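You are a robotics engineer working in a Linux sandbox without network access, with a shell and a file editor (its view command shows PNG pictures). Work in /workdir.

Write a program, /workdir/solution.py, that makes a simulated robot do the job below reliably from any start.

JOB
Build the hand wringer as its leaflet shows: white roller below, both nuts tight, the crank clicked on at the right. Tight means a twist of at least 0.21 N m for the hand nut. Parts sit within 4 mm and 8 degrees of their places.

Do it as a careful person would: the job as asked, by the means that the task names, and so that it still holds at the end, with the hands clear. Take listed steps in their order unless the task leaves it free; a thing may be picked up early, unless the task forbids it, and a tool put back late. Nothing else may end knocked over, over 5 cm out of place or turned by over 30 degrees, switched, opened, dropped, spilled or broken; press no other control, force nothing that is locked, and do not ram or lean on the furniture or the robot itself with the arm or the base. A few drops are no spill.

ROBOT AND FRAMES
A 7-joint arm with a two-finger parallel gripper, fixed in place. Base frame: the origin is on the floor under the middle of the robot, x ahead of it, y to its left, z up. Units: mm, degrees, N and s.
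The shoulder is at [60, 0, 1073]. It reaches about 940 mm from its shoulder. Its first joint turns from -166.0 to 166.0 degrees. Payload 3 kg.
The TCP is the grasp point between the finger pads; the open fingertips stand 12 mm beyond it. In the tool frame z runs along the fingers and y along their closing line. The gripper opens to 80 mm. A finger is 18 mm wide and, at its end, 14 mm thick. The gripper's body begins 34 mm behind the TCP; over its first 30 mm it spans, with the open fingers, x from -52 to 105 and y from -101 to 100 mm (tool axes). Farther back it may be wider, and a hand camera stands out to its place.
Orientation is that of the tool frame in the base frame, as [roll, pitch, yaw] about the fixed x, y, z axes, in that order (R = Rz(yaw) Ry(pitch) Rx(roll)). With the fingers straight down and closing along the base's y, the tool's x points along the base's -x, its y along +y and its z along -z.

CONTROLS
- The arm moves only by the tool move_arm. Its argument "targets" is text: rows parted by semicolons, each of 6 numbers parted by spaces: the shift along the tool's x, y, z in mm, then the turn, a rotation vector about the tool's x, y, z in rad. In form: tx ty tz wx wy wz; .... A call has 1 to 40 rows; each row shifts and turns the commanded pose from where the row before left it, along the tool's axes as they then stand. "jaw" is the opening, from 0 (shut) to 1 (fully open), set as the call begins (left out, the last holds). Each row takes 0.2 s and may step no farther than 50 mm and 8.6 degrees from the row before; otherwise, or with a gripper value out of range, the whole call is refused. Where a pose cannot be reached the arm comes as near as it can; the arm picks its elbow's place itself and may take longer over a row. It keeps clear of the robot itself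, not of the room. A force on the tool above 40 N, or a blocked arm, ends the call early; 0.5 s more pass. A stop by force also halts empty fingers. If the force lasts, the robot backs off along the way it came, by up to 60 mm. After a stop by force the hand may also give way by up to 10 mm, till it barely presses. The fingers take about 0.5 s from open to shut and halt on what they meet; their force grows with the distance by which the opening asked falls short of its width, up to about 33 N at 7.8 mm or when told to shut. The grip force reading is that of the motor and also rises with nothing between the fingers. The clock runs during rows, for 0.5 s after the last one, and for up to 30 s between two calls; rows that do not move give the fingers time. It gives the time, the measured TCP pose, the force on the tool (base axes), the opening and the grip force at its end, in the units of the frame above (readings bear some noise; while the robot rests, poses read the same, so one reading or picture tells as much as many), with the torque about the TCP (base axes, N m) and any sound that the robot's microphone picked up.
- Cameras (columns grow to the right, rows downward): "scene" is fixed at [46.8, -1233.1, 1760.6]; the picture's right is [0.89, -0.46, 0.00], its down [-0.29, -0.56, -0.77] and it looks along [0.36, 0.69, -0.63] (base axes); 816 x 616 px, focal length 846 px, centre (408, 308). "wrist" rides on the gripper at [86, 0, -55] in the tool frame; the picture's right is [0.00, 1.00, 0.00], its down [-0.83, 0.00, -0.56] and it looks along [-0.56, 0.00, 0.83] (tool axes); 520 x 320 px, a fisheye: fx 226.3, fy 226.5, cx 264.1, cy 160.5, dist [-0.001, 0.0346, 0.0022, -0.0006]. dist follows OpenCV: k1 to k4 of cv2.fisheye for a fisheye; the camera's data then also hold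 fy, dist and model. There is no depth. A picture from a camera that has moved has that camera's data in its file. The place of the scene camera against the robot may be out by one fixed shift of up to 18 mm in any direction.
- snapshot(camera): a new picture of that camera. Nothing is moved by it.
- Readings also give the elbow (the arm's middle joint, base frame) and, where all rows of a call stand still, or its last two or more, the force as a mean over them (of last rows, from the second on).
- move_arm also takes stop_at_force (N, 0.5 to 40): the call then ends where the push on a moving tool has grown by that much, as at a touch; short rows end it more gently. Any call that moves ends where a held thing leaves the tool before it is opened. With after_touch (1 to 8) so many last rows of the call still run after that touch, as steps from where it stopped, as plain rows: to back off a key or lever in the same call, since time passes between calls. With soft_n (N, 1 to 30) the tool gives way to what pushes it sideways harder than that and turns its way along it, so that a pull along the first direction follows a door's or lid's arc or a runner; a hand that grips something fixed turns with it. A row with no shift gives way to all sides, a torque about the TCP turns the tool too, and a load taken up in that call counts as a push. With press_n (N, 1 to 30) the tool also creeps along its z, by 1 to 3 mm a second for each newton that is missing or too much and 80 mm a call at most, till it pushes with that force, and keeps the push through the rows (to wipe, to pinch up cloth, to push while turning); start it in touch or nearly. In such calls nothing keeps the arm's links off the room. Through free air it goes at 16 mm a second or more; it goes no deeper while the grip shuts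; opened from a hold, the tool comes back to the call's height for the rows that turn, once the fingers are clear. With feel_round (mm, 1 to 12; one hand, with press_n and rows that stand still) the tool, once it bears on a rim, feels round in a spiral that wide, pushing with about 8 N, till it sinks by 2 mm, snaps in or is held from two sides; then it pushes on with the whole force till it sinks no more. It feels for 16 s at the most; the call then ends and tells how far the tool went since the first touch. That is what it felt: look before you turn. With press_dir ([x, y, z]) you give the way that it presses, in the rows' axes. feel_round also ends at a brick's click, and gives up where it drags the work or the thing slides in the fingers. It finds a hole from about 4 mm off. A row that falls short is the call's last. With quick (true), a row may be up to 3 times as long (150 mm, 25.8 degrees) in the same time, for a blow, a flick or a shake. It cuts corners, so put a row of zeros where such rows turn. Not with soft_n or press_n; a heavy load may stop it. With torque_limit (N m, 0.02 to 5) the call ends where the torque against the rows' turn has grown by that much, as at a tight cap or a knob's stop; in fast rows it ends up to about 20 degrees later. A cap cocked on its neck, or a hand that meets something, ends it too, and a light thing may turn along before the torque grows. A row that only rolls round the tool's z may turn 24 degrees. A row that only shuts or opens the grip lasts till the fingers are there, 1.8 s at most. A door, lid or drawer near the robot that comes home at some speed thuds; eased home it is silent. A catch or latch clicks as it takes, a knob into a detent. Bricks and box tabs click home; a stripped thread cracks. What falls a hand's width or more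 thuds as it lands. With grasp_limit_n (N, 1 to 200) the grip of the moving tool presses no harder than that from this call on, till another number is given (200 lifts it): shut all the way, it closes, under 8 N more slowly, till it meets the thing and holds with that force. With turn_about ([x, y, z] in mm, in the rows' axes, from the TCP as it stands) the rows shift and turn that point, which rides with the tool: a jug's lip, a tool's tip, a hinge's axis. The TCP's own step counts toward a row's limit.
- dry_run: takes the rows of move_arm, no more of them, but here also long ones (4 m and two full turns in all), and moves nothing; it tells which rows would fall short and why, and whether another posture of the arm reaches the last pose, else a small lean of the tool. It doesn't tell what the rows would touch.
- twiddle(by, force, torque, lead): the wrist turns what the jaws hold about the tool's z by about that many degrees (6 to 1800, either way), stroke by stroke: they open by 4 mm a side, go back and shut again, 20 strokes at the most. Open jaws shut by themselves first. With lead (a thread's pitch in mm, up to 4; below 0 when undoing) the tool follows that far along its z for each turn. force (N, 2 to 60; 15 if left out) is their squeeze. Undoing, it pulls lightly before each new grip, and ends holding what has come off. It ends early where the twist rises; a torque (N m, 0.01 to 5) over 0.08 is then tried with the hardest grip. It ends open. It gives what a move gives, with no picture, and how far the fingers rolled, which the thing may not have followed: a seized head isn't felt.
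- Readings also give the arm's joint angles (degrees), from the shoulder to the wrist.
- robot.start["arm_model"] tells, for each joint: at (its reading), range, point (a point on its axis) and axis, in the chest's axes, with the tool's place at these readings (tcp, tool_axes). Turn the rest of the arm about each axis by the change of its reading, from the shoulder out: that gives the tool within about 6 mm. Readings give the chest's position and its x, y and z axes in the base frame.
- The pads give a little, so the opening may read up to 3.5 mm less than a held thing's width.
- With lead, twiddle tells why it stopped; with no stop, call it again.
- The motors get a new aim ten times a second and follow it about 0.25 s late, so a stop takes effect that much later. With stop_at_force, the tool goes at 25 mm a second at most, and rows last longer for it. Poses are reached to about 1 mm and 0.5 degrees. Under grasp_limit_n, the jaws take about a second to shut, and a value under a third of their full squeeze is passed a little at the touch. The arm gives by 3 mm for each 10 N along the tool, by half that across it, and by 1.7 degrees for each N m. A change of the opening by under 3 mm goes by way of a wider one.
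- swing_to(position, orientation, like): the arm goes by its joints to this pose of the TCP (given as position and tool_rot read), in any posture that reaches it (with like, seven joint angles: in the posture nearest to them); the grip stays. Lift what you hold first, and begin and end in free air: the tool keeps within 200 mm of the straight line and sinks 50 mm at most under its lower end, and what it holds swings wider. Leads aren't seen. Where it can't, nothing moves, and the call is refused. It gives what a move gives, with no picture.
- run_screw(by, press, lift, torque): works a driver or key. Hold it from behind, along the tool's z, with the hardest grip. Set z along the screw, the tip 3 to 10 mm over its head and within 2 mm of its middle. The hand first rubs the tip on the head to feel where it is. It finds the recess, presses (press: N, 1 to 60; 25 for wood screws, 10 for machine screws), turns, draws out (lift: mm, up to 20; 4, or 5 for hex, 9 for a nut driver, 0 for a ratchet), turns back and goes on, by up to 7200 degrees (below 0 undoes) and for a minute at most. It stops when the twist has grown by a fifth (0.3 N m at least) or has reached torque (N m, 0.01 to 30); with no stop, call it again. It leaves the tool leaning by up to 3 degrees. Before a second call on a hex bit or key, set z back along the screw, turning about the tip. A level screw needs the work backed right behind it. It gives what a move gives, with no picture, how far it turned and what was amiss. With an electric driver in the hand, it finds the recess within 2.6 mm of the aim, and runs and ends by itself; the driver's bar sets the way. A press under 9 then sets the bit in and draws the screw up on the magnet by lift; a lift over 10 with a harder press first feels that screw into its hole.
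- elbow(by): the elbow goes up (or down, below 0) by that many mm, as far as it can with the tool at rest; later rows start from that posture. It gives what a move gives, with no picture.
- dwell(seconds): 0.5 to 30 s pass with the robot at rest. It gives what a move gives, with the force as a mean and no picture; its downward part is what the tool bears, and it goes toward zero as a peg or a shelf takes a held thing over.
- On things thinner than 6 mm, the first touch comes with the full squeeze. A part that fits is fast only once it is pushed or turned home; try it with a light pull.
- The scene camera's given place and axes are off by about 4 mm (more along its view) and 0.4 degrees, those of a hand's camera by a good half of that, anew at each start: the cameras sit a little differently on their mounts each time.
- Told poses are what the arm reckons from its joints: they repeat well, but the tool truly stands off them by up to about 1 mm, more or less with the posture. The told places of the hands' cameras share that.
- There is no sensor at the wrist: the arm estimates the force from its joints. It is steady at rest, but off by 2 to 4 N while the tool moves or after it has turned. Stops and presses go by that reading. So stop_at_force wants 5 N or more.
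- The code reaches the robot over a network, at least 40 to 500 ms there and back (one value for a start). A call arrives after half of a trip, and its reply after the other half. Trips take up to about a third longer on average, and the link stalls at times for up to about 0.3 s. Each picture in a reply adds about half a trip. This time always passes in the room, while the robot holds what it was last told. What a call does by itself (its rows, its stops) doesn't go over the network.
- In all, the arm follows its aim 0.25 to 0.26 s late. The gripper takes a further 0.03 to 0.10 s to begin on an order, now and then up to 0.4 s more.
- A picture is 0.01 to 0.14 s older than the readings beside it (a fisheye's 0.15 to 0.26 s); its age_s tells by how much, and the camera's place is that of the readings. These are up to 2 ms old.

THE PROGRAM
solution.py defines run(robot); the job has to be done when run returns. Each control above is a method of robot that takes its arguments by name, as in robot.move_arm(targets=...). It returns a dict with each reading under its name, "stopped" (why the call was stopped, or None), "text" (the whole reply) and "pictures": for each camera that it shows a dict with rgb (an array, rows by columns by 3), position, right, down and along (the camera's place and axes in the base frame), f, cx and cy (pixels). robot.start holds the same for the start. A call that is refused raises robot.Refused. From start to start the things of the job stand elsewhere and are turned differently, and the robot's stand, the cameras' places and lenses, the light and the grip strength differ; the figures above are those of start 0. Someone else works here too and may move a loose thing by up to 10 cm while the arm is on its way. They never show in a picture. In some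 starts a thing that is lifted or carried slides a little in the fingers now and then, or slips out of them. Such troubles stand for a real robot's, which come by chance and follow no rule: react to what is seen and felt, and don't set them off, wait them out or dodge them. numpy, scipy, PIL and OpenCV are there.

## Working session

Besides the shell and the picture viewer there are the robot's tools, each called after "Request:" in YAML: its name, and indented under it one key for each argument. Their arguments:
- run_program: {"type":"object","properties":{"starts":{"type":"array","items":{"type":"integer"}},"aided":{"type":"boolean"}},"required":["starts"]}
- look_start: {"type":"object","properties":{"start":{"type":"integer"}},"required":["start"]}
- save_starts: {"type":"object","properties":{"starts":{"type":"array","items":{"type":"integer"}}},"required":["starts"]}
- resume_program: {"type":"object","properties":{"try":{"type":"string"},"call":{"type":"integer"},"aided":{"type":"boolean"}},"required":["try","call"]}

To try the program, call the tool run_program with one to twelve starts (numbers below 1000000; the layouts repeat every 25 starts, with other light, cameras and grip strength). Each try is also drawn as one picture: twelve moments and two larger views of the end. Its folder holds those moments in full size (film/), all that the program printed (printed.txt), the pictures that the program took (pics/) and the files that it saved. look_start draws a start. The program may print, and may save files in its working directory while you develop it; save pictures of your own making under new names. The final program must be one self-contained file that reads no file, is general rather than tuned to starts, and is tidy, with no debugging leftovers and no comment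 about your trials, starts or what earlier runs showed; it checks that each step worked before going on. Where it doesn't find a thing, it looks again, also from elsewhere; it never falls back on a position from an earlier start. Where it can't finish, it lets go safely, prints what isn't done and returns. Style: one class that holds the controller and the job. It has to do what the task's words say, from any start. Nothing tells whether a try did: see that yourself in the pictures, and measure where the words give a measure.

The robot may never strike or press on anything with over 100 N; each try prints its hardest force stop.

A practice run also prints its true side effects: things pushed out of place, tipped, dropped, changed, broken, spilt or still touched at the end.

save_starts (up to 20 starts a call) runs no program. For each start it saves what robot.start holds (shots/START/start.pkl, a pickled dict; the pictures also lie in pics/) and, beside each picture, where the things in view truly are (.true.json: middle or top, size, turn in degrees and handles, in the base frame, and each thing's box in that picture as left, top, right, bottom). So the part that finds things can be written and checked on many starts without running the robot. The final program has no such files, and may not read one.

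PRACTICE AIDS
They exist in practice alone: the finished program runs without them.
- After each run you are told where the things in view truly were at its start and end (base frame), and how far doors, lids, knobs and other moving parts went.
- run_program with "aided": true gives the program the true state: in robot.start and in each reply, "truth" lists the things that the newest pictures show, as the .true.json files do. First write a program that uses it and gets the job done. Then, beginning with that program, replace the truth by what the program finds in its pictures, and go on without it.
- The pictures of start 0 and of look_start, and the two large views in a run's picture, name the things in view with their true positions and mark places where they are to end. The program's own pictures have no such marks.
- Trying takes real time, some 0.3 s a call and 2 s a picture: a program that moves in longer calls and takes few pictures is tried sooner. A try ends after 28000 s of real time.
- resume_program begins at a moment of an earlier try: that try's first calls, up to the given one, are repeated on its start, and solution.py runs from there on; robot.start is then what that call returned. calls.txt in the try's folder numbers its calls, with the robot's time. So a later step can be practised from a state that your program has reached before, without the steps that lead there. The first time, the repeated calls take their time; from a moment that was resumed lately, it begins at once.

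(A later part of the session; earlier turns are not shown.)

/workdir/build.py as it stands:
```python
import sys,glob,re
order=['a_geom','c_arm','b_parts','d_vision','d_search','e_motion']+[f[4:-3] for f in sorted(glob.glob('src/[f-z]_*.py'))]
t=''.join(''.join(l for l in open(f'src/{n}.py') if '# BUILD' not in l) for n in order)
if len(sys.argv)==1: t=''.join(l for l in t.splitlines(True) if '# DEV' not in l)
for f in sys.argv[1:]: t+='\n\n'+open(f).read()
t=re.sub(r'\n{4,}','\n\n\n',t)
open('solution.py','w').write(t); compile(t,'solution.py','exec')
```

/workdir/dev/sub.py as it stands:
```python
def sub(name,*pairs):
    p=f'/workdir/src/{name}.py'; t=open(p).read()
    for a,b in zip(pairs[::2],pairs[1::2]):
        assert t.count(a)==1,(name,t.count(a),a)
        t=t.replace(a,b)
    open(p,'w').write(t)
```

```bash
    def hint(self, sort, point, distance=250):
        """Notes where to look first for a part of this sort."""
        self.hints.setdefault(sort.name, []).append((point, distance))

    def follow_hint(self, sort):
        while self.missing(sort) and self.hints.get(sort.name):
            point, distance = self.hints[sort.name].pop()
            for doubtful in self.look_round(sort, point, distance)[:2]:
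                if self.missing(sort) and distance > 200:
                    self.look_round(sort, doubtful, 170)

    def look_round(self, sort, point, distance):
        """Looks for a part round a point, from a second side too if need be. Gives the doubtful places."""
        point, wanted = np.r_[point[:2], self.board[2, 3]], self.missing(sort)
        if self.width < 78:
            self.move(rest=1, opening=80)
        views = [self.look_at(point, distance + 50 * sort.long, lean=18)]
        self.collect(sort, views, (point, 40))
        if self.missing(sort) < wanted:
            return []
        views.append(self.look_at(point, distance + 50 * sort.long, unlike=heading(-views[0].tool[:3, 0]), lean=12))
        return self.collect(sort, views, (point, distance))

    def lying(self, sort):
        """The loose parts of a sort. If none is known, looks where one should be and then everywhere."""
        for other in KINDS:
            self.follow_hint(other)
        for twist_by in (-60, 60, None):
            parts = [part for part in self.loose if part.kind is sort]
            if parts:
                return parts
            if twist_by is None:
                raise Trouble(f"no {sort.name} is to be found")
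            self.survey(twist_by=twist_by)
'''
open('/workdir/src/f_find.py','w').write(t)
sub('e_motion','''        self.loose, self.built, self.last_seen = [], {}, {}
''','''        self.loose, self.built, self.hints, self.mirages, self.failed_grips = [], {}, {}, [], []
''','''            self.held = None
            raise Lost("a part slipped out of the fingers")
''','''            sort, self.held = self.held.kind, None
            self.hint(sort, self.tool[:3, 3])
            raise Lost(f"the {sort.name} slipped out of the fingers")

    def in_tool(self, direction):
        return (direction @ self.tool[:3, :3]).round(3).tolist()
''','''                               moved(self.frame, [BEHIND]) if self.card is None else moved(self.card, CARD.crates)]
                              + [moved''','''                               self.card_crates()] + [moved''','''    def obstacles(self,''','''    def card_crates(self):
        return moved(self.frame, [BEHIND]) if self.card is None else moved(self.card, CARD.crates)

    def obstacles(self,''')
sub('b_parts','''alike=alike, rests=rests, grips=holds)''','''alike=alike, rests=rests, grips=holds,
                  long=size[0] > 150, rolls=name.endswith("roller"))''',
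'''    rolls = [turn(EX, a) for a in range(0, 360, 10)]
''','','''def step(name, sort, seat, entry, slack=1.0, easy=55):''','''def step(name, sort, seat, entry, slack=1.0):''',
'''(along the seat's z), may be let go
    up to `slack` above it, and is better gripped anew if the best grip costs more than `easy`."""''','''(along the seat's z) and may be
    let go up to `slack` above it."""''',', easy=easy','',', easy=80','','STUD_TOP, 6, STUD_Y','STUD_TOP, 8, STUD_Y',
'''roller_kind("blue roller", BLUE, 142)
''','''roller_kind("blue roller", BLUE, 142)
KINDS = (BLUE_ROLLER, WHITE_ROLLER, PAN, BUFFER, CRANK, BLOCK, PAD, NUT, BEAM)
''','''    return kind("crank",''','''    holds = grips((0, 0, 13), EY, 22, fitting=60)
    holds += [grip for a in (-20, 20) for grip in grips((0, 0, 15), turn(EZ, a)[:3, 1], 22, 10, 60, (-50, -40))]
    holds += [grip for T in ALL_TURNS[:12:2] for grip in grips((56, 0, 34), T[:3, 0], 18, 25, pitches=range(-180, 180, 15))]
    return kind("crank",''','holds=grips((0, 0, 13), EY, 22, fitting=60))','holds=holds)')
sub('d_search','''    long = sort.size[0] > 150
    level = ndimage.gaussian_filter(ground(PLAN), 20 if long else 3) + (min(sort.size[2], 23) if long else sort.spot[2])''',
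'''    level = ndimage.gaussian_filter(ground(PLAN), 20 if sort.long else 3)
    level += min(sort.size[2], 23) if sort.long else sort.spot[2]''','''    if sort.size[0] > 150:
        half''','''    if sort.long:
        half''','''        tip = np.degrees(np.arcsin(min(0.55, BOARD_THICK / np.ptp(apply(flat, sort.body.corners) @ outward))))
        for share in (0, 1, 1.6) if -14 < beyond.max() < sort.size.max() / 2 + 8 else (0,):
            T = turn(np.cross(EZ, outward), share * tip) @ flat
''','''        tips = [(outward, 0)]
        if -14 < beyond.max() < sort.size.max() / 2 + 8:
            tips += [(outward, 1), (outward, 1.6)]
            tips += [(side * np.sign(side @ outward), 1) for side in flat[:3, :3].T if 0.3 < abs(side @ outward) < 0.97]
        for downhill, share in tips:
            tip = np.degrees(np.arcsin(min(0.55, BOARD_THICK / np.ptp(apply(flat, sort.body.corners) @ downhill))))
            T = turn(np.cross(EZ, downhill), share * tip) @ flat
''')
t=open('/workdir/dev/harness.py').read()
t=t.replace("class _Robot:","""def OFF(sort, T, axes):
    name = {'white roller': 'drive roller', 'blue roller': 'top roller'}.get(sort.name, sort.name); m = apply(T, sort.middle)
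    c = [np.array(t['centre']) - m for t in _D.truth or () if t['name'] == name]
    return min(c, key=np.linalg.norm) @ axes[:3, :3] if c else None
class _Robot:""").replace("'w', r['width'], extra","'w', r['width'], *(('g', r['grip_force']) if k.get('jaw') == 0 else ()), extra")
t=t.replace("w.card = None;","w.card = None; w.hints = {}; w.mirages = []; w.failed_grips = [];")
open('/workdir/dev/harness.py','w').write(t)
t=open('/workdir/dev/p1.py').read()
a=t.index("            for i in range(3):"); b=t.index("            if time.time()-t0>4")
t=t[:a]+'''            detour=45
            for i in range(4):
                plan=w.plan(part,step,detour)
                if not (plan and (plan.cost < 110 or not part.kind.long or part.kind.rolls)):
                    try: way,tool=w.plan_drag(part)
                    except Trouble as e: out+=' FAIL'+S._f(inv(w.frame)@part.pose); break
                    out+=f' DRAG{(way@w.frame[:3,:3])[:2].round()}t{angle(tool[:3,2],-EZ):.0f} '
                    T=pose(way)@aimed(EZ,part.pose[:3,0],part.pose[:3,3]); P=apply(inv(w.board)@T,part.kind.sketch.points)
                    part.pose=shift(z=ground(P).max()-P[:,2].min())@T; continue
                out+=f'{plan.cost:.0f}'+('s' if plan.skew[1,1]<1 else '')
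                if plan.seat is not None: break
                out+='>'; part.pose=aimed(EZ*np.sign(plan.end[2,2]),plan.end[:3,0],plan.end[:3,3]) if abs(plan.end[2,2])>.9 else plan.end; detour+=100
'''+t[b:]
t=t.replace("        parts=[p for","""        if step.kind.long and step.kind is not PAN:
            def ci(part,st,d):
                pl=w.plan(part,st,d); notes.append(f' ROOM:{part.kind.name[-3:]}{pl.cost:.0f}'); part.pose=pl.end
            notes=[]; w.close_in=ci; w.follow_hint=lambda s:0; t0=time.time(); w.make_room(step); out+=''.join(notes)+(f'(room {time.time()-t0:.0f}s)' if time.time()-t0>6 else '')
        parts=[p for""")
open('/workdir/dev/p1.py','w').write(t)
EOF
python /tmp/e.py; python build.py dev/harness.py; cd dev; export OMP_NUM_THREADS=1 OPENBLAS_NUM_THREADS=1; time python p1.py
```

```text
0: pan5 blo1 blo31(room 7s) rol12 blo0 blo7(room 7s) rol8 pad9 pad70>5 buf15 buf41 bea DRAG[ -70. -121.]t30 1 nut17>0 nut0 cra43
1: pan7 blo0 blo8 rol20 blo0 blo0 rol16 pad20 pad19 buf5 buf13 bea1 nut18>0 nut0 cra44
2: pan5 blo0 blo50 rol12 blo0 blo0 rol8 pad61>5 pad54 buf6 buf15 bea11 nut26 nut0 cra36>39
3: pan20 blo0 blo24 rol20 blo22 blo0 rol8 pad35 pad6 buf5 buf5 bea DRAG[25.  0.]t0 1 nut19>0 nut0 cra38>39
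4: pan7 blo62>0 blo4 rol12 blo0 blo0 rol2 pad6 pad6 buf13 buf5 bea1 nut0 nut0 cra46
5: pan46 blo8 blo32 ROOM:nut24(room 11s) rol12 blo0 blo10(room 7s) rol1 pad72 pad23 buf5 buf26 bea DRAG[-107.  -90.]t45 1 nut0 nut23>0 cra64>51
6: pan DRAG[ 12. -69.]t30 10 blo0 blo0(room 9s) rol20 blo10 blo0(room 10s) rol8 pad6 pad20 buf46 buf5(room 6s) bea1 nut64>0 nut0 cra52
7: pan5 blo18>0 blo0 rol12 blo8 blo83s>0 rol4 pad11 pad6 buf5 buf5 bea45 nut0 nut0 cra42
8: pan20 blo8 blo24(room 8s) rol12 blo0 blo0 rol4 pad6 pad6 buf5 buf15 bea1 nut26 nut0 cra42
9: pan8 blo0 blo0 rol20 blo0 blo0 rol16 pad33 pad102s>5 buf46 buf5(room 7s) bea4 nut50>0 nut0 cra46>39
10: pan5 blo0 blo37 rol20 blo0 blo0(room 6s) rol16 pad6 pad37 buf5 buf9 bea31 nut21 nut0 cra42
11: pan5 blo16 blo0(room 6s) rol20 blo6 blo0(room 8s) rol8 pad6 pad6 buf5 buf5 bea1 nut47>3 nut0 cra57>39
12: pan8 blo12 blo64>0 rol20 blo0 blo0 rol17 pad6 pad51 buf16 buf32 ROOM:nut53(room 11s) bea5 nut0 nut0 cra48
13: pan5 blo0 blo0 rol12 blo3 blo0 rol8 pad20 pad17 buf15 buf8 bea20 nut0 nut0 cra42
14: pan5 blo16 blo0 ROOM:nut20 rol12 blo0 blo0 rol8 pad7 pad6 buf61(18s) buf61 bea3 nut0 nut0 cra39
15: pan5 blo0 blo62>0(room 7s) rol12 blo8 blo8(room 8s) rol2 pad6 pad67>10 buf9 buf5(room 9s) bea1 nut71s>0 nut16 cra41>46
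16: pan5 blo133s>52>0 blo0 rol12 blo0 blo0 rol3 pad6 pad6 buf8 buf15 bea1 nut0 nut15 cra39
17: pan5 blo0 blo0 rol12 blo27>0 blo0 rol0 pad37 pad6 buf7 buf13 bea64 nut31 nut19>0 cra42>57
18: pan5 blo0 blo0 rol12 blo0 blo0 rol8 pad59>5 pad6 buf5 buf5 bea DRAG[ 35. -61.]t0 1 nut18>0 nut0 cra41
19: pan5 blo0 blo10>0 rol12 blo0 blo14 rol4 pad64>5 pad6 buf15 buf5 bea3 nut9>0 nut0 cra42
20: pan5 blo8 blo1 ROOM:nut18 rol12 blo0 blo0 rol2 pad6 pad10 buf52 buf5 bea DRAG[-17. -98.]t15 1 nut0 nut18>0 cra42
21: pan25 blo0 blo8 rol12 blo0 blo9 rol3 pad43>5 pad62>5 buf5 buf5 bea2 nut9>0 nut0 cra36>40
22: pan5 blo0 blo0(room 10s) rol12 blo37s>0 blo0(room 9s) rol0 pad75>5 pad21 buf5 buf10 bea94>1 nut12 nut17>0 cra37>46
23: pan13 blo0 blo0(room 7s) rol12 blo0 blo0(room 7s) rol8 pad34 pad6 buf5 buf5 bea1 nut45>0 nut0 cra48
24: pan5 blo0 blo32 rol14 blo0 blo8 rol8 pad8 pad14 buf18 buf12 bea DRAG[-35. -61.]t15 1 nut18>0 nut0 cra42
real	4m9.600s
user	8m1.446s
sys	0m1.365s
```

```bash
cd /workdir && cat > /tmp/e.py <<'EOF'
import sys,re; sys.path.insert(0,'/workdir/dev')
from sub import sub
sub('b_parts','''SIDES = (-1, 1)
''','''THREAD, TIGHT = 1.25, 0.21
SIDES = (-1, 1)
''')
EOF
python /tmp/e.py; python build.py dev/harness.py; cat resume.txt
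```

```text
/workdir/runs/014_start17/state_386.pkl
```

Request:
resume_program:
  try: "014_start17"
  call: 386
  aided: true

```text
start 17: the program ran to its end; ended at 1443 s after 257 calls; force stops 0; side effects: none; picture: runs/018_start17/film.png
truly, at the start (base frame, mm): drain pan middle [380.0, 584.0, 752.0], turned -139.0 degrees; bearing block middle [308.0, 415.0, 762.0], turned 86.0 degrees; bearing block middle [206.0, 531.0, 750.0], turned 161.0 degrees; bearing block middle [547.0, 658.0, 750.0], turned -180.0 degrees; bearing block middle [423.0, 399.0, 762.0], turned -114.0 degrees; pressure pad middle [395.0, 334.0, 755.0], turned 154.0 degrees; buffer middle [351.0, 368.0, 752.0], turned 32.0 degrees; pressure pad middle [276.0, 493.0, 755.0], turned 9.0 degrees; buffer middle [333.0, 326.0, 740.0], turned 99.0 degrees; drive roller middle [599.0, 255.0, 765.0], turned 45.0 degrees; top roller middle [537.0, 211.0, 765.0], turned 45.0 degrees; top beam middle [918.0, 37.0, 749.0], turned -139.0 degrees; hand nut middle [801.0, 185.0, 750.0], turned 110.0 degrees; hand nut middle [876.0, 132.0, 750.0], turned 42.0 degrees; crank middle [751.0, 52.0, 771.0], turned -148.0 degrees
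truly, at the end (base frame, mm): drain pan middle [682.0, 357.0, 766.0], turned -45.0 degrees; bearing block middle [593.0, 445.0, 848.0], turned -45.0 degrees; bearing block middle [770.0, 268.0, 848.0], turned 135.0 degrees; bearing block middle [770.0, 268.0, 807.0], turned 135.0 degrees; bearing block middle [593.0, 445.0, 807.0], turned 135.0 degrees; pressure pad middle [594.0, 445.0, 881.0], turned -45.0 degrees; drive roller middle [693.0, 346.0, 820.0], turned 45.0 degrees; top roller middle [682.0, 357.0, 861.0], turned 45.0 degrees; top beam middle [683.0, 356.0, 908.0], turned 135.0 degrees; hand nut middle [579.0, 430.0, 923.0], turned 76.0 degrees; hand nut middle [784.0, 282.0, 923.0], turned 65.0 degrees; crank middle [824.0, 239.0, 799.0], turned 45.0 degrees; wringer frame middle [682.0, 356.0, 835.0], turned -45.0 degrees; wringer board middle [622.0, 296.0, 747.0], turned -45.0 degrees; wringer leaflet middle [833.0, 522.0, 863.0], turned -48.0 degrees
the crank slipped out of the fingers
a pose is out of reach
the crank slipped out of the fingers
solution.py:1733: UserWarning: Gimbal lock detected. Setting third angle to zero since it is not possible to uniquely determine all angles.
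  _D.log.write(' '.join(_f(x) for x in a) + '\n'); _D.log.flush()
the crank is not seen in its place
no crank is to be found
no crank is to be found
CRASH y", line 1496, in fetch
    part = min(self.lying(step.kind), key=lambda other: np.linalg.norm(other.pose[:3, 3] - seat) / 2
               ~~~~~~~~~~^^^^^^^^^^^
  File "solution.py", line 1205, in lying
    raise Trouble(f"no {sort.name} is to be found")
<run_path>.Trouble: no crank is to be found
```

```bash
cd /workdir && ./lh 018 | tail -45
```

```text
collect bearing block 0 []
collect pressure pad 0 []
collect hand nut 0 []
collect top beam 0 []
collect crank 1 []
collect crank 1 []
collect blue roller 0 []
collect white roller 0 []
collect drain pan 0 []
collect buffer 0 []
collect crank 1 [0.18 0.06 0.00]
collect bearing block 0 []
collect pressure pad 0 []
collect hand nut 0 []
collect top beam 0 []
collect crank 1 []
collect crank 1 [0.10]
TROUBLE no crank is to be found
collect blue roller 0 []
collect white roller 0 []
collect drain pan 0 []
collect buffer 0 []
collect crank 1 [0.15 0.10]
collect bearing block 0 []
collect pressure pad 0 []
collect hand nut 0 []
collect top beam 0 []
collect crank 1 []
collect crank 1 []
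collect crank 1 []
collect crank 1 [0.00]
collect blue roller 0 []
collect white roller 0 []
collect drain pan 0 []
collect buffer 0 []
collect crank 1 [0.17 0.00]
collect bearing block 0 []
collect pressure pad 0 []
collect hand nut 0 []
collect top beam 0 []
collect crank 1 []
collect crank 1 [0.10 0.16 0.00 0.10]
TROUBLE no crank is to be found
Traceback (most recent call last):
<run_path>.Trouble: no crank is to be found
```

```bash
cd /workdir && ./lh 018 | grep -v '^collect\|jaw=1.00\|last view' | head -105 | tail -n +8 | cut -c1-260
```

```text
 #1 held crank [271.3 -136.0 37.0 -0.06 17.5 -102.5] score 0.29 pics [2]
   slide [-0.15 -0.01 9.99 -0.02 -17.5 -0.06] [0.06 0.28 0.29 0.21] truth off [-2.10 0.11 3.41]
   c399 t1022 move_  [270.5 -139.9 68.1] F [-0.78 -0.50 0.20] w 20.70  
   c401 t1025 swing  [283.4 -151.6 88.5] F [-0.71 -0.85 -1.60] w 0.00 {'stopped': 'the held thing left the tool'} 
TROUBLE the crank slipped out of the fingers
 #2 found crank [206.5 -117.9 10.9 90.0 -0.00 -11.3] score 0.34 pics [4, 3]
   c409 t1038 move_ jaw=0.45 [254.6 -158.2 100.4] F [-0.28 -0.00 4.00] w 36.30  
 #3 kept crank [206.7 -117.4 10.8 90.0 -0.01 -11.6] score 0.21 pics [5, 6]
plan 110.16 grip [56.0 5.69 34.0 180.0 -60.0 -90.0] skew [0.00 0.00 0.00] open 36 direct False change 0.26 0.32
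   c412 t1046 move_ stop_at_force=10 [255.1 -162.6 16.5] F [-0.57 -0.71 0.10] w 36.30  
   c413 t1048 move_ jaw=0.00 [254.7 -161.6 16.8] F [0.07 0.49 0.30] w 17.50 g 44.20  
   c414 t1049 move_  [253.2 -167.1 60.0] F [-0.35 -0.92 -0.50] w 17.50  
 #4 held crank [205.3 -123.9 54.0 90.4 0.10 -11.6] score 0.27 pics [7]
   slide [0.67 -0.01 0.43 -0.00 -0.49 0.01] [0.27 0.26 0.24 0.17] truth off [-2.12 0.45 2.00]
 #5 held crank [281.7 -163.6 39.6 0.32 -0.20 120.0] score 0.12 pics [8]
   slide [-0.30 -0.01 0.15 -0.00 -0.27 0.02] [0.12 0.12 0.09 0.08] truth off [-1.11 -0.84 1.19]
   c421 t1060 move_  [249.2 -117.9 64.0] F [-0.49 -2.19 0.40] w 17.50  
   c422 t1063 move_ stop_at_force=7 [249.5 -117.9 35.0] F [-0.00 0.42 3.20] w 17.50  
   c423 t1064 move_ jaw=0.34 [249.2 -117.8 33.0] F [-0.71 0.85 -0.50] w 27.60  
   c424 t1065 move_  [215.4 -137.9 55.3] F [0.78 -0.07 -1.10] w 27.60  
   c426 t1068 move_  [214.9 -137.8 65.4] F [-0.49 0.07 -1.40] w 79.60  
 #6 found crank [284.6 -163.5 0.49 0.02 0.01 118.0] score 0.23 pics [9]
   c430 t1075 move_  [244.5 -163.5 93.2] F [0.07 -0.21 -2.40] w 79.60  
   c433 t1078 move_ jaw=0.50 [244.7 -132.1 119.3] F [0.07 0.64 -1.50] w 39.70  
 #7 kept crank [283.1 -164.4 0.42 -0.00 0.01 116.5] score 0.28 pics [10, 11]
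plan 56.48 grip [-0.00 0.00 15.9 180.0 -50.0 0.00] skew [0.00 0.00 0.00] open 40 direct True change 1.75 1.52
   c437 t1087 move_ stop_at_force=10 [283.1 -164.7 16.4] F [-0.14 -1.27 -0.80] w 39.70  
   c438 t1089 move_ jaw=0.00 [283.0 -164.7 16.3] F [-0.42 -1.56 -0.70] w 20.90 g 43.60  
   c439 t1090 move_  [286.4 -171.1 56.9] F [-1.77 0.78 -2.00] w 20.90  
 #8 held crank [285.9 -170.4 40.7 0.44 -3.55 116.4] score 0.35 pics [12]
   slide [-0.56 0.10 1.38 -0.08 3.64 0.21] [0.35 0.36 0.35 0.30] truth off [-0.03 -0.39 3.34]
TROUBLE a pose is out of reach
 #9 held crank [283.2 -165.1 39.9 -0.05 -1.56 116.4] score 0.37 pics [13]
   slide [-0.15 0.02 0.11 -0.08 1.57 0.02] [0.37 0.37 0.35 0.33] truth off [0.12 -0.46 3.78]
   c443 t1094 move_  [283.8 -165.4 48.0] F [-1.63 -0.21 -1.30] w 20.90  
   c444 t1096 move_ stop_at_force=7 [284.1 -165.5 18.6] F [1.77 -0.21 0.80] w 20.90  
   c445 t1097 move_ jaw=0.39 [284.0 -165.6 17.4] F [1.06 -0.64 -0.70] w 31.00  
   c446 t1098 move_  [297.3 -193.6 48.5] F [-0.35 -0.21 -0.30] w 31.00  
 #10 found crank [285.4 -164.2 0.52 0.01 0.03 118.0] score 0.20 pics [14]
   c452 t1108 move_ jaw=0.50 [296.9 -126.5 119.0] F [-0.85 -2.12 -2.10] w 40.10  
 #11 kept crank [283.9 -165.5 0.62 0.02 0.02 116.1] score 0.32 pics [15, 16]
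plan 56.44 grip [-0.00 0.00 15.8 180.0 -50.0 0.00] skew [0.00 0.00 0.00] open 40 direct True change 2.03 1.89
   c456 t1115 move_ stop_at_force=10 [284.1 -165.6 16.9] F [0.64 -1.20 0.70] w 40.10  
   c457 t1117 move_ jaw=0.00 [284.2 -165.8 16.9] F [0.92 -0.64 0.80] w 20.70 g 44.50  
   c458 t1118 move_  [287.0 -172.3 57.8] F [1.20 0.07 -0.50] w 20.70  
 #12 held crank [286.9 -171.9 40.0 0.14 -0.85 116.1] score 0.30 pics [17]
   slide [-1.04 -0.04 1.13 0.05 0.87 -0.11] [0.30 0.36 0.31 0.29] truth off [1.10 -0.35 1.75]
   c461 t1122 swing  [281.2 -118.9 92.9] F [-1.27 -0.28 -2.00] w 0.00 {'stopped': 'the held thing left the tool'} 
TROUBLE the crank slipped out of the fingers
 #13 found crank [316.3 -179.9 1.08 0.01 0.03 130.0] score 0.23 pics [19, 18]
   c469 t1134 move_ jaw=0.50 [305.7 -132.0 119.7] F [-1.27 -2.26 -3.10] w 40.10  
 #14 kept crank [316.8 -180.7 1.16 0.02 0.04 129.4] score 0.31 pics [20, 21]
plan 55.88 grip [-0.00 -0.00 15.3 180.0 -50.0 0.00] skew [0.00 0.00 0.00] open 40 direct True change 1.01 0.54
   c474 t1143 move_ stop_at_force=10 [317.2 -180.8 16.9] F [0.64 -0.07 1.60] w 40.10  
   c475 t1144 move_ jaw=0.00 [317.2 -180.8 17.0] F [0.21 -0.64 1.70] w 20.70 g 43.80  
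   c476 t1146 move_  [321.6 -186.9 57.7] F [0.71 0.42 -0.30] w 20.70  
 #15 held crank [321.4 -186.2 40.2 0.22 -2.63 129.5] score 0.33 pics [22]
   slide [-1.18 0.02 1.79 -0.03 2.75 0.11] [0.33 0.37 0.34 0.36] truth off [0.97 -0.11 3.25]
   c478 swing_to REFUSED it found no way there; nothing moved
   c482 t1157 move_  [197.8 -0.45 78.3] F [-3.39 -2.83 -7.30] w 20.70  
 #16 held crank [180.7 -0.38 77.1 87.7 50.2 86.9] score 0.30 pics [23]
   slide [-0.34 0.01 0.31 -0.01 2.07 0.11] [0.30 0.30 0.28 0.25] truth off [-0.58 0.11 3.82]
 #17 frame frame [0.06 -1.07 0.06 -0.00 -0.00 -0.05] score 0.56 pics [23]
   c484 t1159 move_  [191.0 -0.51 78.0] F [-4.24 -1.84 -8.20] w 20.70  
== MARK lined call 484 cpu 14
   c485 t1161 move_ stop_at_force=6 [185.2 -1.36 78.4] F [2.05 0.21 -1.20] w 20.70 {'stopped': "stopped in row 6: touch", 'stopped in row 6': "the force on the tool changed by as much as was asked; the commanded pose now lies on the row's line, as far along as
offset [-0.32 -0.92 12.8]
  truth drive roller [11.6 2.41 77.1] 90 45.00 [797.0, 844.0]
  truth crank [193.3 17.5 56.1] 93 52.00 [760.0, 837.0]
  truth wringer frame [1.03 1.69 92.1] 0 -45.00 [742.0, 929.0]
   c487 t1169 move_ press_n=12 feel_round=3 press_dir=[-0.708, -0.002, 0.706] [169.3 0.32 78.1] F [2.48 -2.33 1.10] w 20.90 {'stopped': 'stopped in row 10: it sank and bears again, or is held from two sides', 'mean force': [6.26, -5.21, -0.22], 'the tool went 
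offset [-0.02 0.76 -3.06]
  truth drive roller [11.6 2.41 77.1] 90 45.00 [797.0, 844.0]
  truth crank [179.9 18.2 56.1] 90 45.00 [763.0, 836.0]
  truth wringer frame [1.03 1.69 92.1] 0 -45.00 [742.0, 929.0]
   c489 t1172 move_ stop_at_force=7 [173.0 1.17 78.6] F [-1.06 0.78 1.70] w 20.70 {'stopped': "stopped in row 6: touch", 'stopped in row 6': "the force on the tool changed by as much as was asked; the commanded pose now lies on the row's line, as far along as 
offset [-0.52 1.61 0.62]
   c490 t1174 move_ jaw=0.38 [173.6 0.18 77.5] F [-0.78 0.21 0.60] w 30.80  
   c491 t1175 move_  [204.6 -21.3 102.7] F [-0.57 1.41 0.40] w 30.80  
  truth drive roller [15.9 2.42 77.1] 90 45.00 [797.0, 844.0]
  truth crank [184.2 19.6 56.1] 90 45.00 [763.0, 836.0]
  truth wringer frame [1.03 1.69 92.1] 0 -45.00 [742.0, 929.0]
 #18 built crank [154.0 -0.00 77.5 0.00 90.0 0.00] score 0.00 pics [27]
  truth crank [184.2 19.6 56.1] 90 45.00 [763.0, 836.0]
 #19 built crank [154.0 -0.00 77.5 0.00 90.0 0.00] score 0.00 pics [27, 28]
  truth crank [184.2 19.6 56.1] 90 45.00 [763.0, 836.0]
TROUBLE the crank is not seen in its place
TROUBLE no crank is to be found
TROUBLE no crank is to be found
Traceback (most recent call last):
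<run_path>.Trouble: no crank is to be found
```

```bash
cd /workdir && ls src dev runs | head -100 && wc -l src/*.py && cat build.py && cat src/h_build.py
```

```text
dev:
base.py
cam.py
col.py
e1.py
e2.py
e3.py
f1.py
f2.py
f3.py
f4.py
f5.py
f6.py
fitdev.py
g1.py
g2.py
g3.py
g4.py
g5.py
g6.py
g7.py
g8.py
hand.py
harness.py
k1.py
off.py
p1.py
p2.py
sn.py
sub.py
t1.py
t2.py
t3.py
t4.py
t5.py
t6.py
t7.py

runs:
003_start9
004_start12
005_start12
006_start15
006_start6
006_start9
007_start0
007_start1
007_start14
007_start17
007_start20
007_start37
007_start4
007_start7
008_start1
008_start17
008_start2
009_start17
010_start21
010_start4
010_start8
011_start17
012_start17
013_start17
014_start17
015_start17
016_start17
017_start17
018_start17

src:
a_geom.py
b_parts.py
c_arm.py
d_search.py
d_vision.py
e_motion.py
f_find.py
g_grip.py
h_build.py
  151 src/a_geom.py
  174 src/b_parts.py
  132 src/c_arm.py
  175 src/d_search.py
  204 src/d_vision.py
  206 src/e_motion.py
  169 src/f_find.py
  319 src/g_grip.py
  195 src/h_build.py
 1725 total
import sys,glob,re
order=['a_geom','c_arm','b_parts','d_vision','d_search','e_motion']+[f[4:-3] for f in sorted(glob.glob('src/[f-z]_*.py'))]
t=''.join(''.join(l for l in open(f'src/{n}.py') if '# BUILD' not in l) for n in order)
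if len(sys.argv)==1: t=''.join(l for l in t.splitlines(True) if '# DEV' not in l)
for f in sys.argv[1:]: t+='\n\n'+open(f).read()
t=re.sub(r'\n{4,}','\n\n\n',t)
open('solution.py','w').write(t); compile(t,'solution.py','exec')

    # ------------------------------------------------------------ building

    def over(self, step, seat, height):
        """The tool pose that has the held part this far above its seat."""
        return self.frame @ pose(height * step.seat[:3, 2]) @ seat @ inv(self.held.in_hand)

    def offset(self, step, seat):
        """Where the gripped spot of the held part is, in the axes of its seat."""
        spot = inv(self.held.in_hand)[:3, 3]
        offset = (apply(inv(self.frame), self.tool[:3, 3]) - apply(seat, spot)) @ step.seat[:3, :3]
        LOG("offset", offset)  # DEV
        return offset

    def check_frame(self, views):
        """Follows the frame, which stands loose on the board."""
        screens = [(part.kind.body, part.pose) for part in self.built.values()]
        screens += [(self.held.kind.body, self.tool @ self.held.in_hand)] if self.held else []
        if sum(outline(FRAME.body, self.frame, view, screens).lengths.sum() for view in views) < 300:
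            return
        frame = fit(FRAME.body, self.frame, views, (1.5, 1.5, 0.3, 0.02, 0.02, 0.2), (4, 3, 2, 1.5), screens, self.frame)
        SEEN("frame", Record(kind=FRAME, pose=frame, score=sharpness(FRAME, frame, views, screens)), views)  # DEV
        for part in self.built.values():
            part.pose = frame @ inv(self.frame) @ part.pose
        self.frame = frame

    def line_up(self, step, seat):
        self.travel(self.over(step, seat, step.entry + 12))
        view = self.look()
        self.check_hold(view)
        self.check_frame([view])
        self.move(self.over(step, seat, step.entry + 10), self.over(step, seat, step.entry + 4), speed=50)
        MARK("lined")  # DEV

    def feel(self, step, radius, force):
        self.move(rest=10, press_n=force, feel_round=radius, press_dir=self.in_tool(-(self.frame @ step.seat)[:3, 2]))

    def lower_in(self, step, seat):
        """Lowers the held part into its place, feeling for it where it catches, and lets go once it is deep enough."""
        deep_enough = lambda: self.offset(step, seat)[2] < step.slack + 2.5
        for radius in (3, 6):
            self.line_up(step, seat)
            self.move(self.over(step, seat, step.slack - 1), stop_at_force=7, speed=15)
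            for _ in range(2):
                if not deep_enough():
                    self.feel(step, radius, 8)
            if deep_enough():
                return self.let_go(away=EZ * (step.entry - step.slack + 30))
            self.move(shift(z=step.entry + 12 - self.offset(step, seat)[2]) @ self.aim, speed=50)
        raise Trouble(f"the {step.name} does not go in")

    def click_on(self, step, seat):
        self.line_up(step, seat)
        self.move(self.over(step, seat, -3), stop_at_force=6, speed=10)
        self.offset(step, seat)
        self.look()
        TRUTH("crank", "drive", "frame")  # DEV
        self.feel(step, 3, 12)
        self.offset(step, seat)
        self.look()
        TRUTH("crank", "drive", "frame")  # DEV
        self.move(pose(8 * self.frame[:3, 0]) @ self.aim, stop_at_force=7, speed=8)
        self.offset(step, seat)
        self.let_go()
        self.look()
        TRUTH("crank", "drive", "frame")  # DEV

    def inspect(self, step, views):
        """Where the views show the step's part on or above its seat."""
        sort, seat = step.kind, self.frame @ step.seat
        screens = self.screens(seat[:3, 3], self.built.get(step.name))
        if sort.long:
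            shifts = np.mgrid[-12:13:2, -4:5:2, 0:step.entry:2].reshape(3, -1).T
        else:
            shifts = np.outer(np.arange(-3, 3), EZ)
        shifts, guesses = shifts @ seat[:3, :3].T, []
        rolls = range(0, 360, 6) if sort is CRANK else range(0, 60, 6) if sort is NUT else (0,)
        for roll, height in itertools.product(rolls, (0,) if sort.long else np.arange(2, step.entry, 6)):
            T = seat @ shift(z=height) @ turn(EZ, roll)
            scores = likeness(sort, T, views, shifts, screens, rough=True)
            guesses.append((scores.max(), pose(shifts[scores.argmax()]) @ T))
        guesses = [seat] + [guess for _, guess in sorted(guesses, key=lambda guess: -guess[0])[:3]]
        readings = [fit(sort.body, T, views, (1.5, 1.5, 1.5, 1, 1, 4), (3, 2, 1.5), screens, T) for T in guesses]
        scores = np.array([rating(sort, T, views, screens) for T in readings])
        best = scores.argmax() if scores.max() > 1.15 * scores[0] else 0
        part = Record(kind=sort, pose=readings[best], score=scores[best], tipped=True, offset=(inv(seat) @ readings[best])[:3, 3])
        SEEN("built", part, views)  # DEV
        return part

    def confirm(self, step):
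        """Looks at the part just put in, and counts it as built if it sits in its place."""
        middle = apply(self.frame @ step.seat, step.kind.spot)
        facing = heading(self.frame[:3, 1] if step.kind.long else self.frame[:3, 3] - middle)
        self.move(rest=1, opening=80)
        views = []
        for turned in (0, 60):
            views.append(self.look_at(middle, 170, facing + turned))
            self.check_frame(views)
            part = self.inspect(step, views)
            TRUTH(step.kind.name.split()[-1])  # DEV
            if part.score > 0.15 and (np.abs(part.offset) < (2.5, 2.5, step.slack + 3 if step.kind is NUT else 3)).all():
                self.built[step.name] = part
                return
        if part.score > 0.15 and step.kind.long:
            self.loose.append(part)
        self.hint(step.kind, middle)
        raise Trouble(f"the {step.name} is not seen in its place")

    def put_in(self, step):
        if step.kind.long and step.kind is not PAN:
            self.make_room(step)
        seat = self.fetch(step)
        try:
            (self.click_on if step.kind is CRANK else self.lower_in)(step, seat)
        except Lost:
            if np.linalg.norm((inv(self.frame @ step.seat) @ self.tool)[:2, 3]) > 30:
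                raise
        self.confirm(step)

    def twists(self, count, degrees, enough=np.inf):
        """Rolls the hand clockwise in steps and gives the torque against it after each."""
        torques = []
        while len(torques) < count and max(torques, default=0) < enough:
            self.move(self.aim @ turn(EZ, degrees))
            torques.append(self.reply["ft_torque"][2])
        return np.array(torques)

    def take_nut(self, nut, roll=0.0):
        """Puts the open fingers round a nut on its stud, with the wrist this far from the middle of its range."""
        tools = np.array([aimed(-EZ, turn(EZ, yaw)[:3, 0], nut.pose[:3, 3] + 15 * EZ) for yaw in range(0, 360, 10)])
        joints, spare = postures(self.arm, tools)
        tool = tools[np.where(spare > 0, np.abs(joints[:, 6] - (self.arm.low + self.arm.high)[6] / 2 - roll), 999).argmin()]
        self.move(rest=1, opening=46)
        self.travel(shift(z=30) @ tool)
        if self.move(tool, stop_at_force=10, speed=25) and gap(self.tool, tool)[0] > 3:
            raise Trouble("the fingers met something on their way to the nut")

    def tighten(self, step):
        """Runs a nut down till it is seen on the beam, then turns it on till the twist is well over the one asked."""
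        for _ in range(6):
            self.take_nut(self.built[step.name])
            turns = np.clip(self.built[step.name].offset[2] / THREAD + 0.5, 1, 3)
            stopped = self.note(self.robot.twiddle(by=round(360 * turns), lead=THREAD, torque=TIGHT))
            self.settle(self.tool)
            self.move(shift(z=25) @ self.aim, opening=60)
            view = self.look()
            self.check_frame([view])
            nut = self.inspect(step, [view])
            TRUTH("nut")  # DEV
            if nut.score > 0.12:
                self.built[step.name] = nut
            if self.built[step.name].offset[2] > (3 if stopped else 1):
                continue
            self.take_nut(self.built[step.name], -40)
            start = self.aim
            for _ in range(4):
                idle = self.twists(6, 4).mean()
                self.move(rest=3, opening=0)
                twist_now = np.sort(self.twists(12, 5, idle + 2.5 * TIGHT) - idle)[-2:].mean()
                LOG("twist", twist_now, idle)  # DEV
                self.move(rest=2, opening=46)
                if twist_now > 1.5 * TIGHT:
                    self.move(shift(z=40) @ self.aim)
                    return
                self.move(start)
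        raise Trouble(f"the {step.name} does not get tight")

    # ------------------------------------------------------------ the job

    def insist(self, action, *arguments, tries=6):
        """Does something, and tries again with empty hands when it goes wrong."""
        for attempt in range(tries):
            try:
                self.empty_hand()
                return action(*arguments)
            except Trouble as trouble:
                print(trouble)
                LOG("TROUBLE", trouble)  # DEV
                if attempt == tries - 1:
                    raise

    def empty_hand(self):
        if self.held:
            self.set_down(self.held.origin)

    def work(self):
        if self.wood is None:  # DEV
            self.survey([self.find_workplace()])
        for step in LEAFLET:
            if step.name in self.built: continue  # DEV
            MARK(step.name)  # DEV
            self.insist(self.put_in, step)
            if step.kind is NUT:
                self.insist(self.tighten, step, tries=2)
        MARK("end")  # DEV
```

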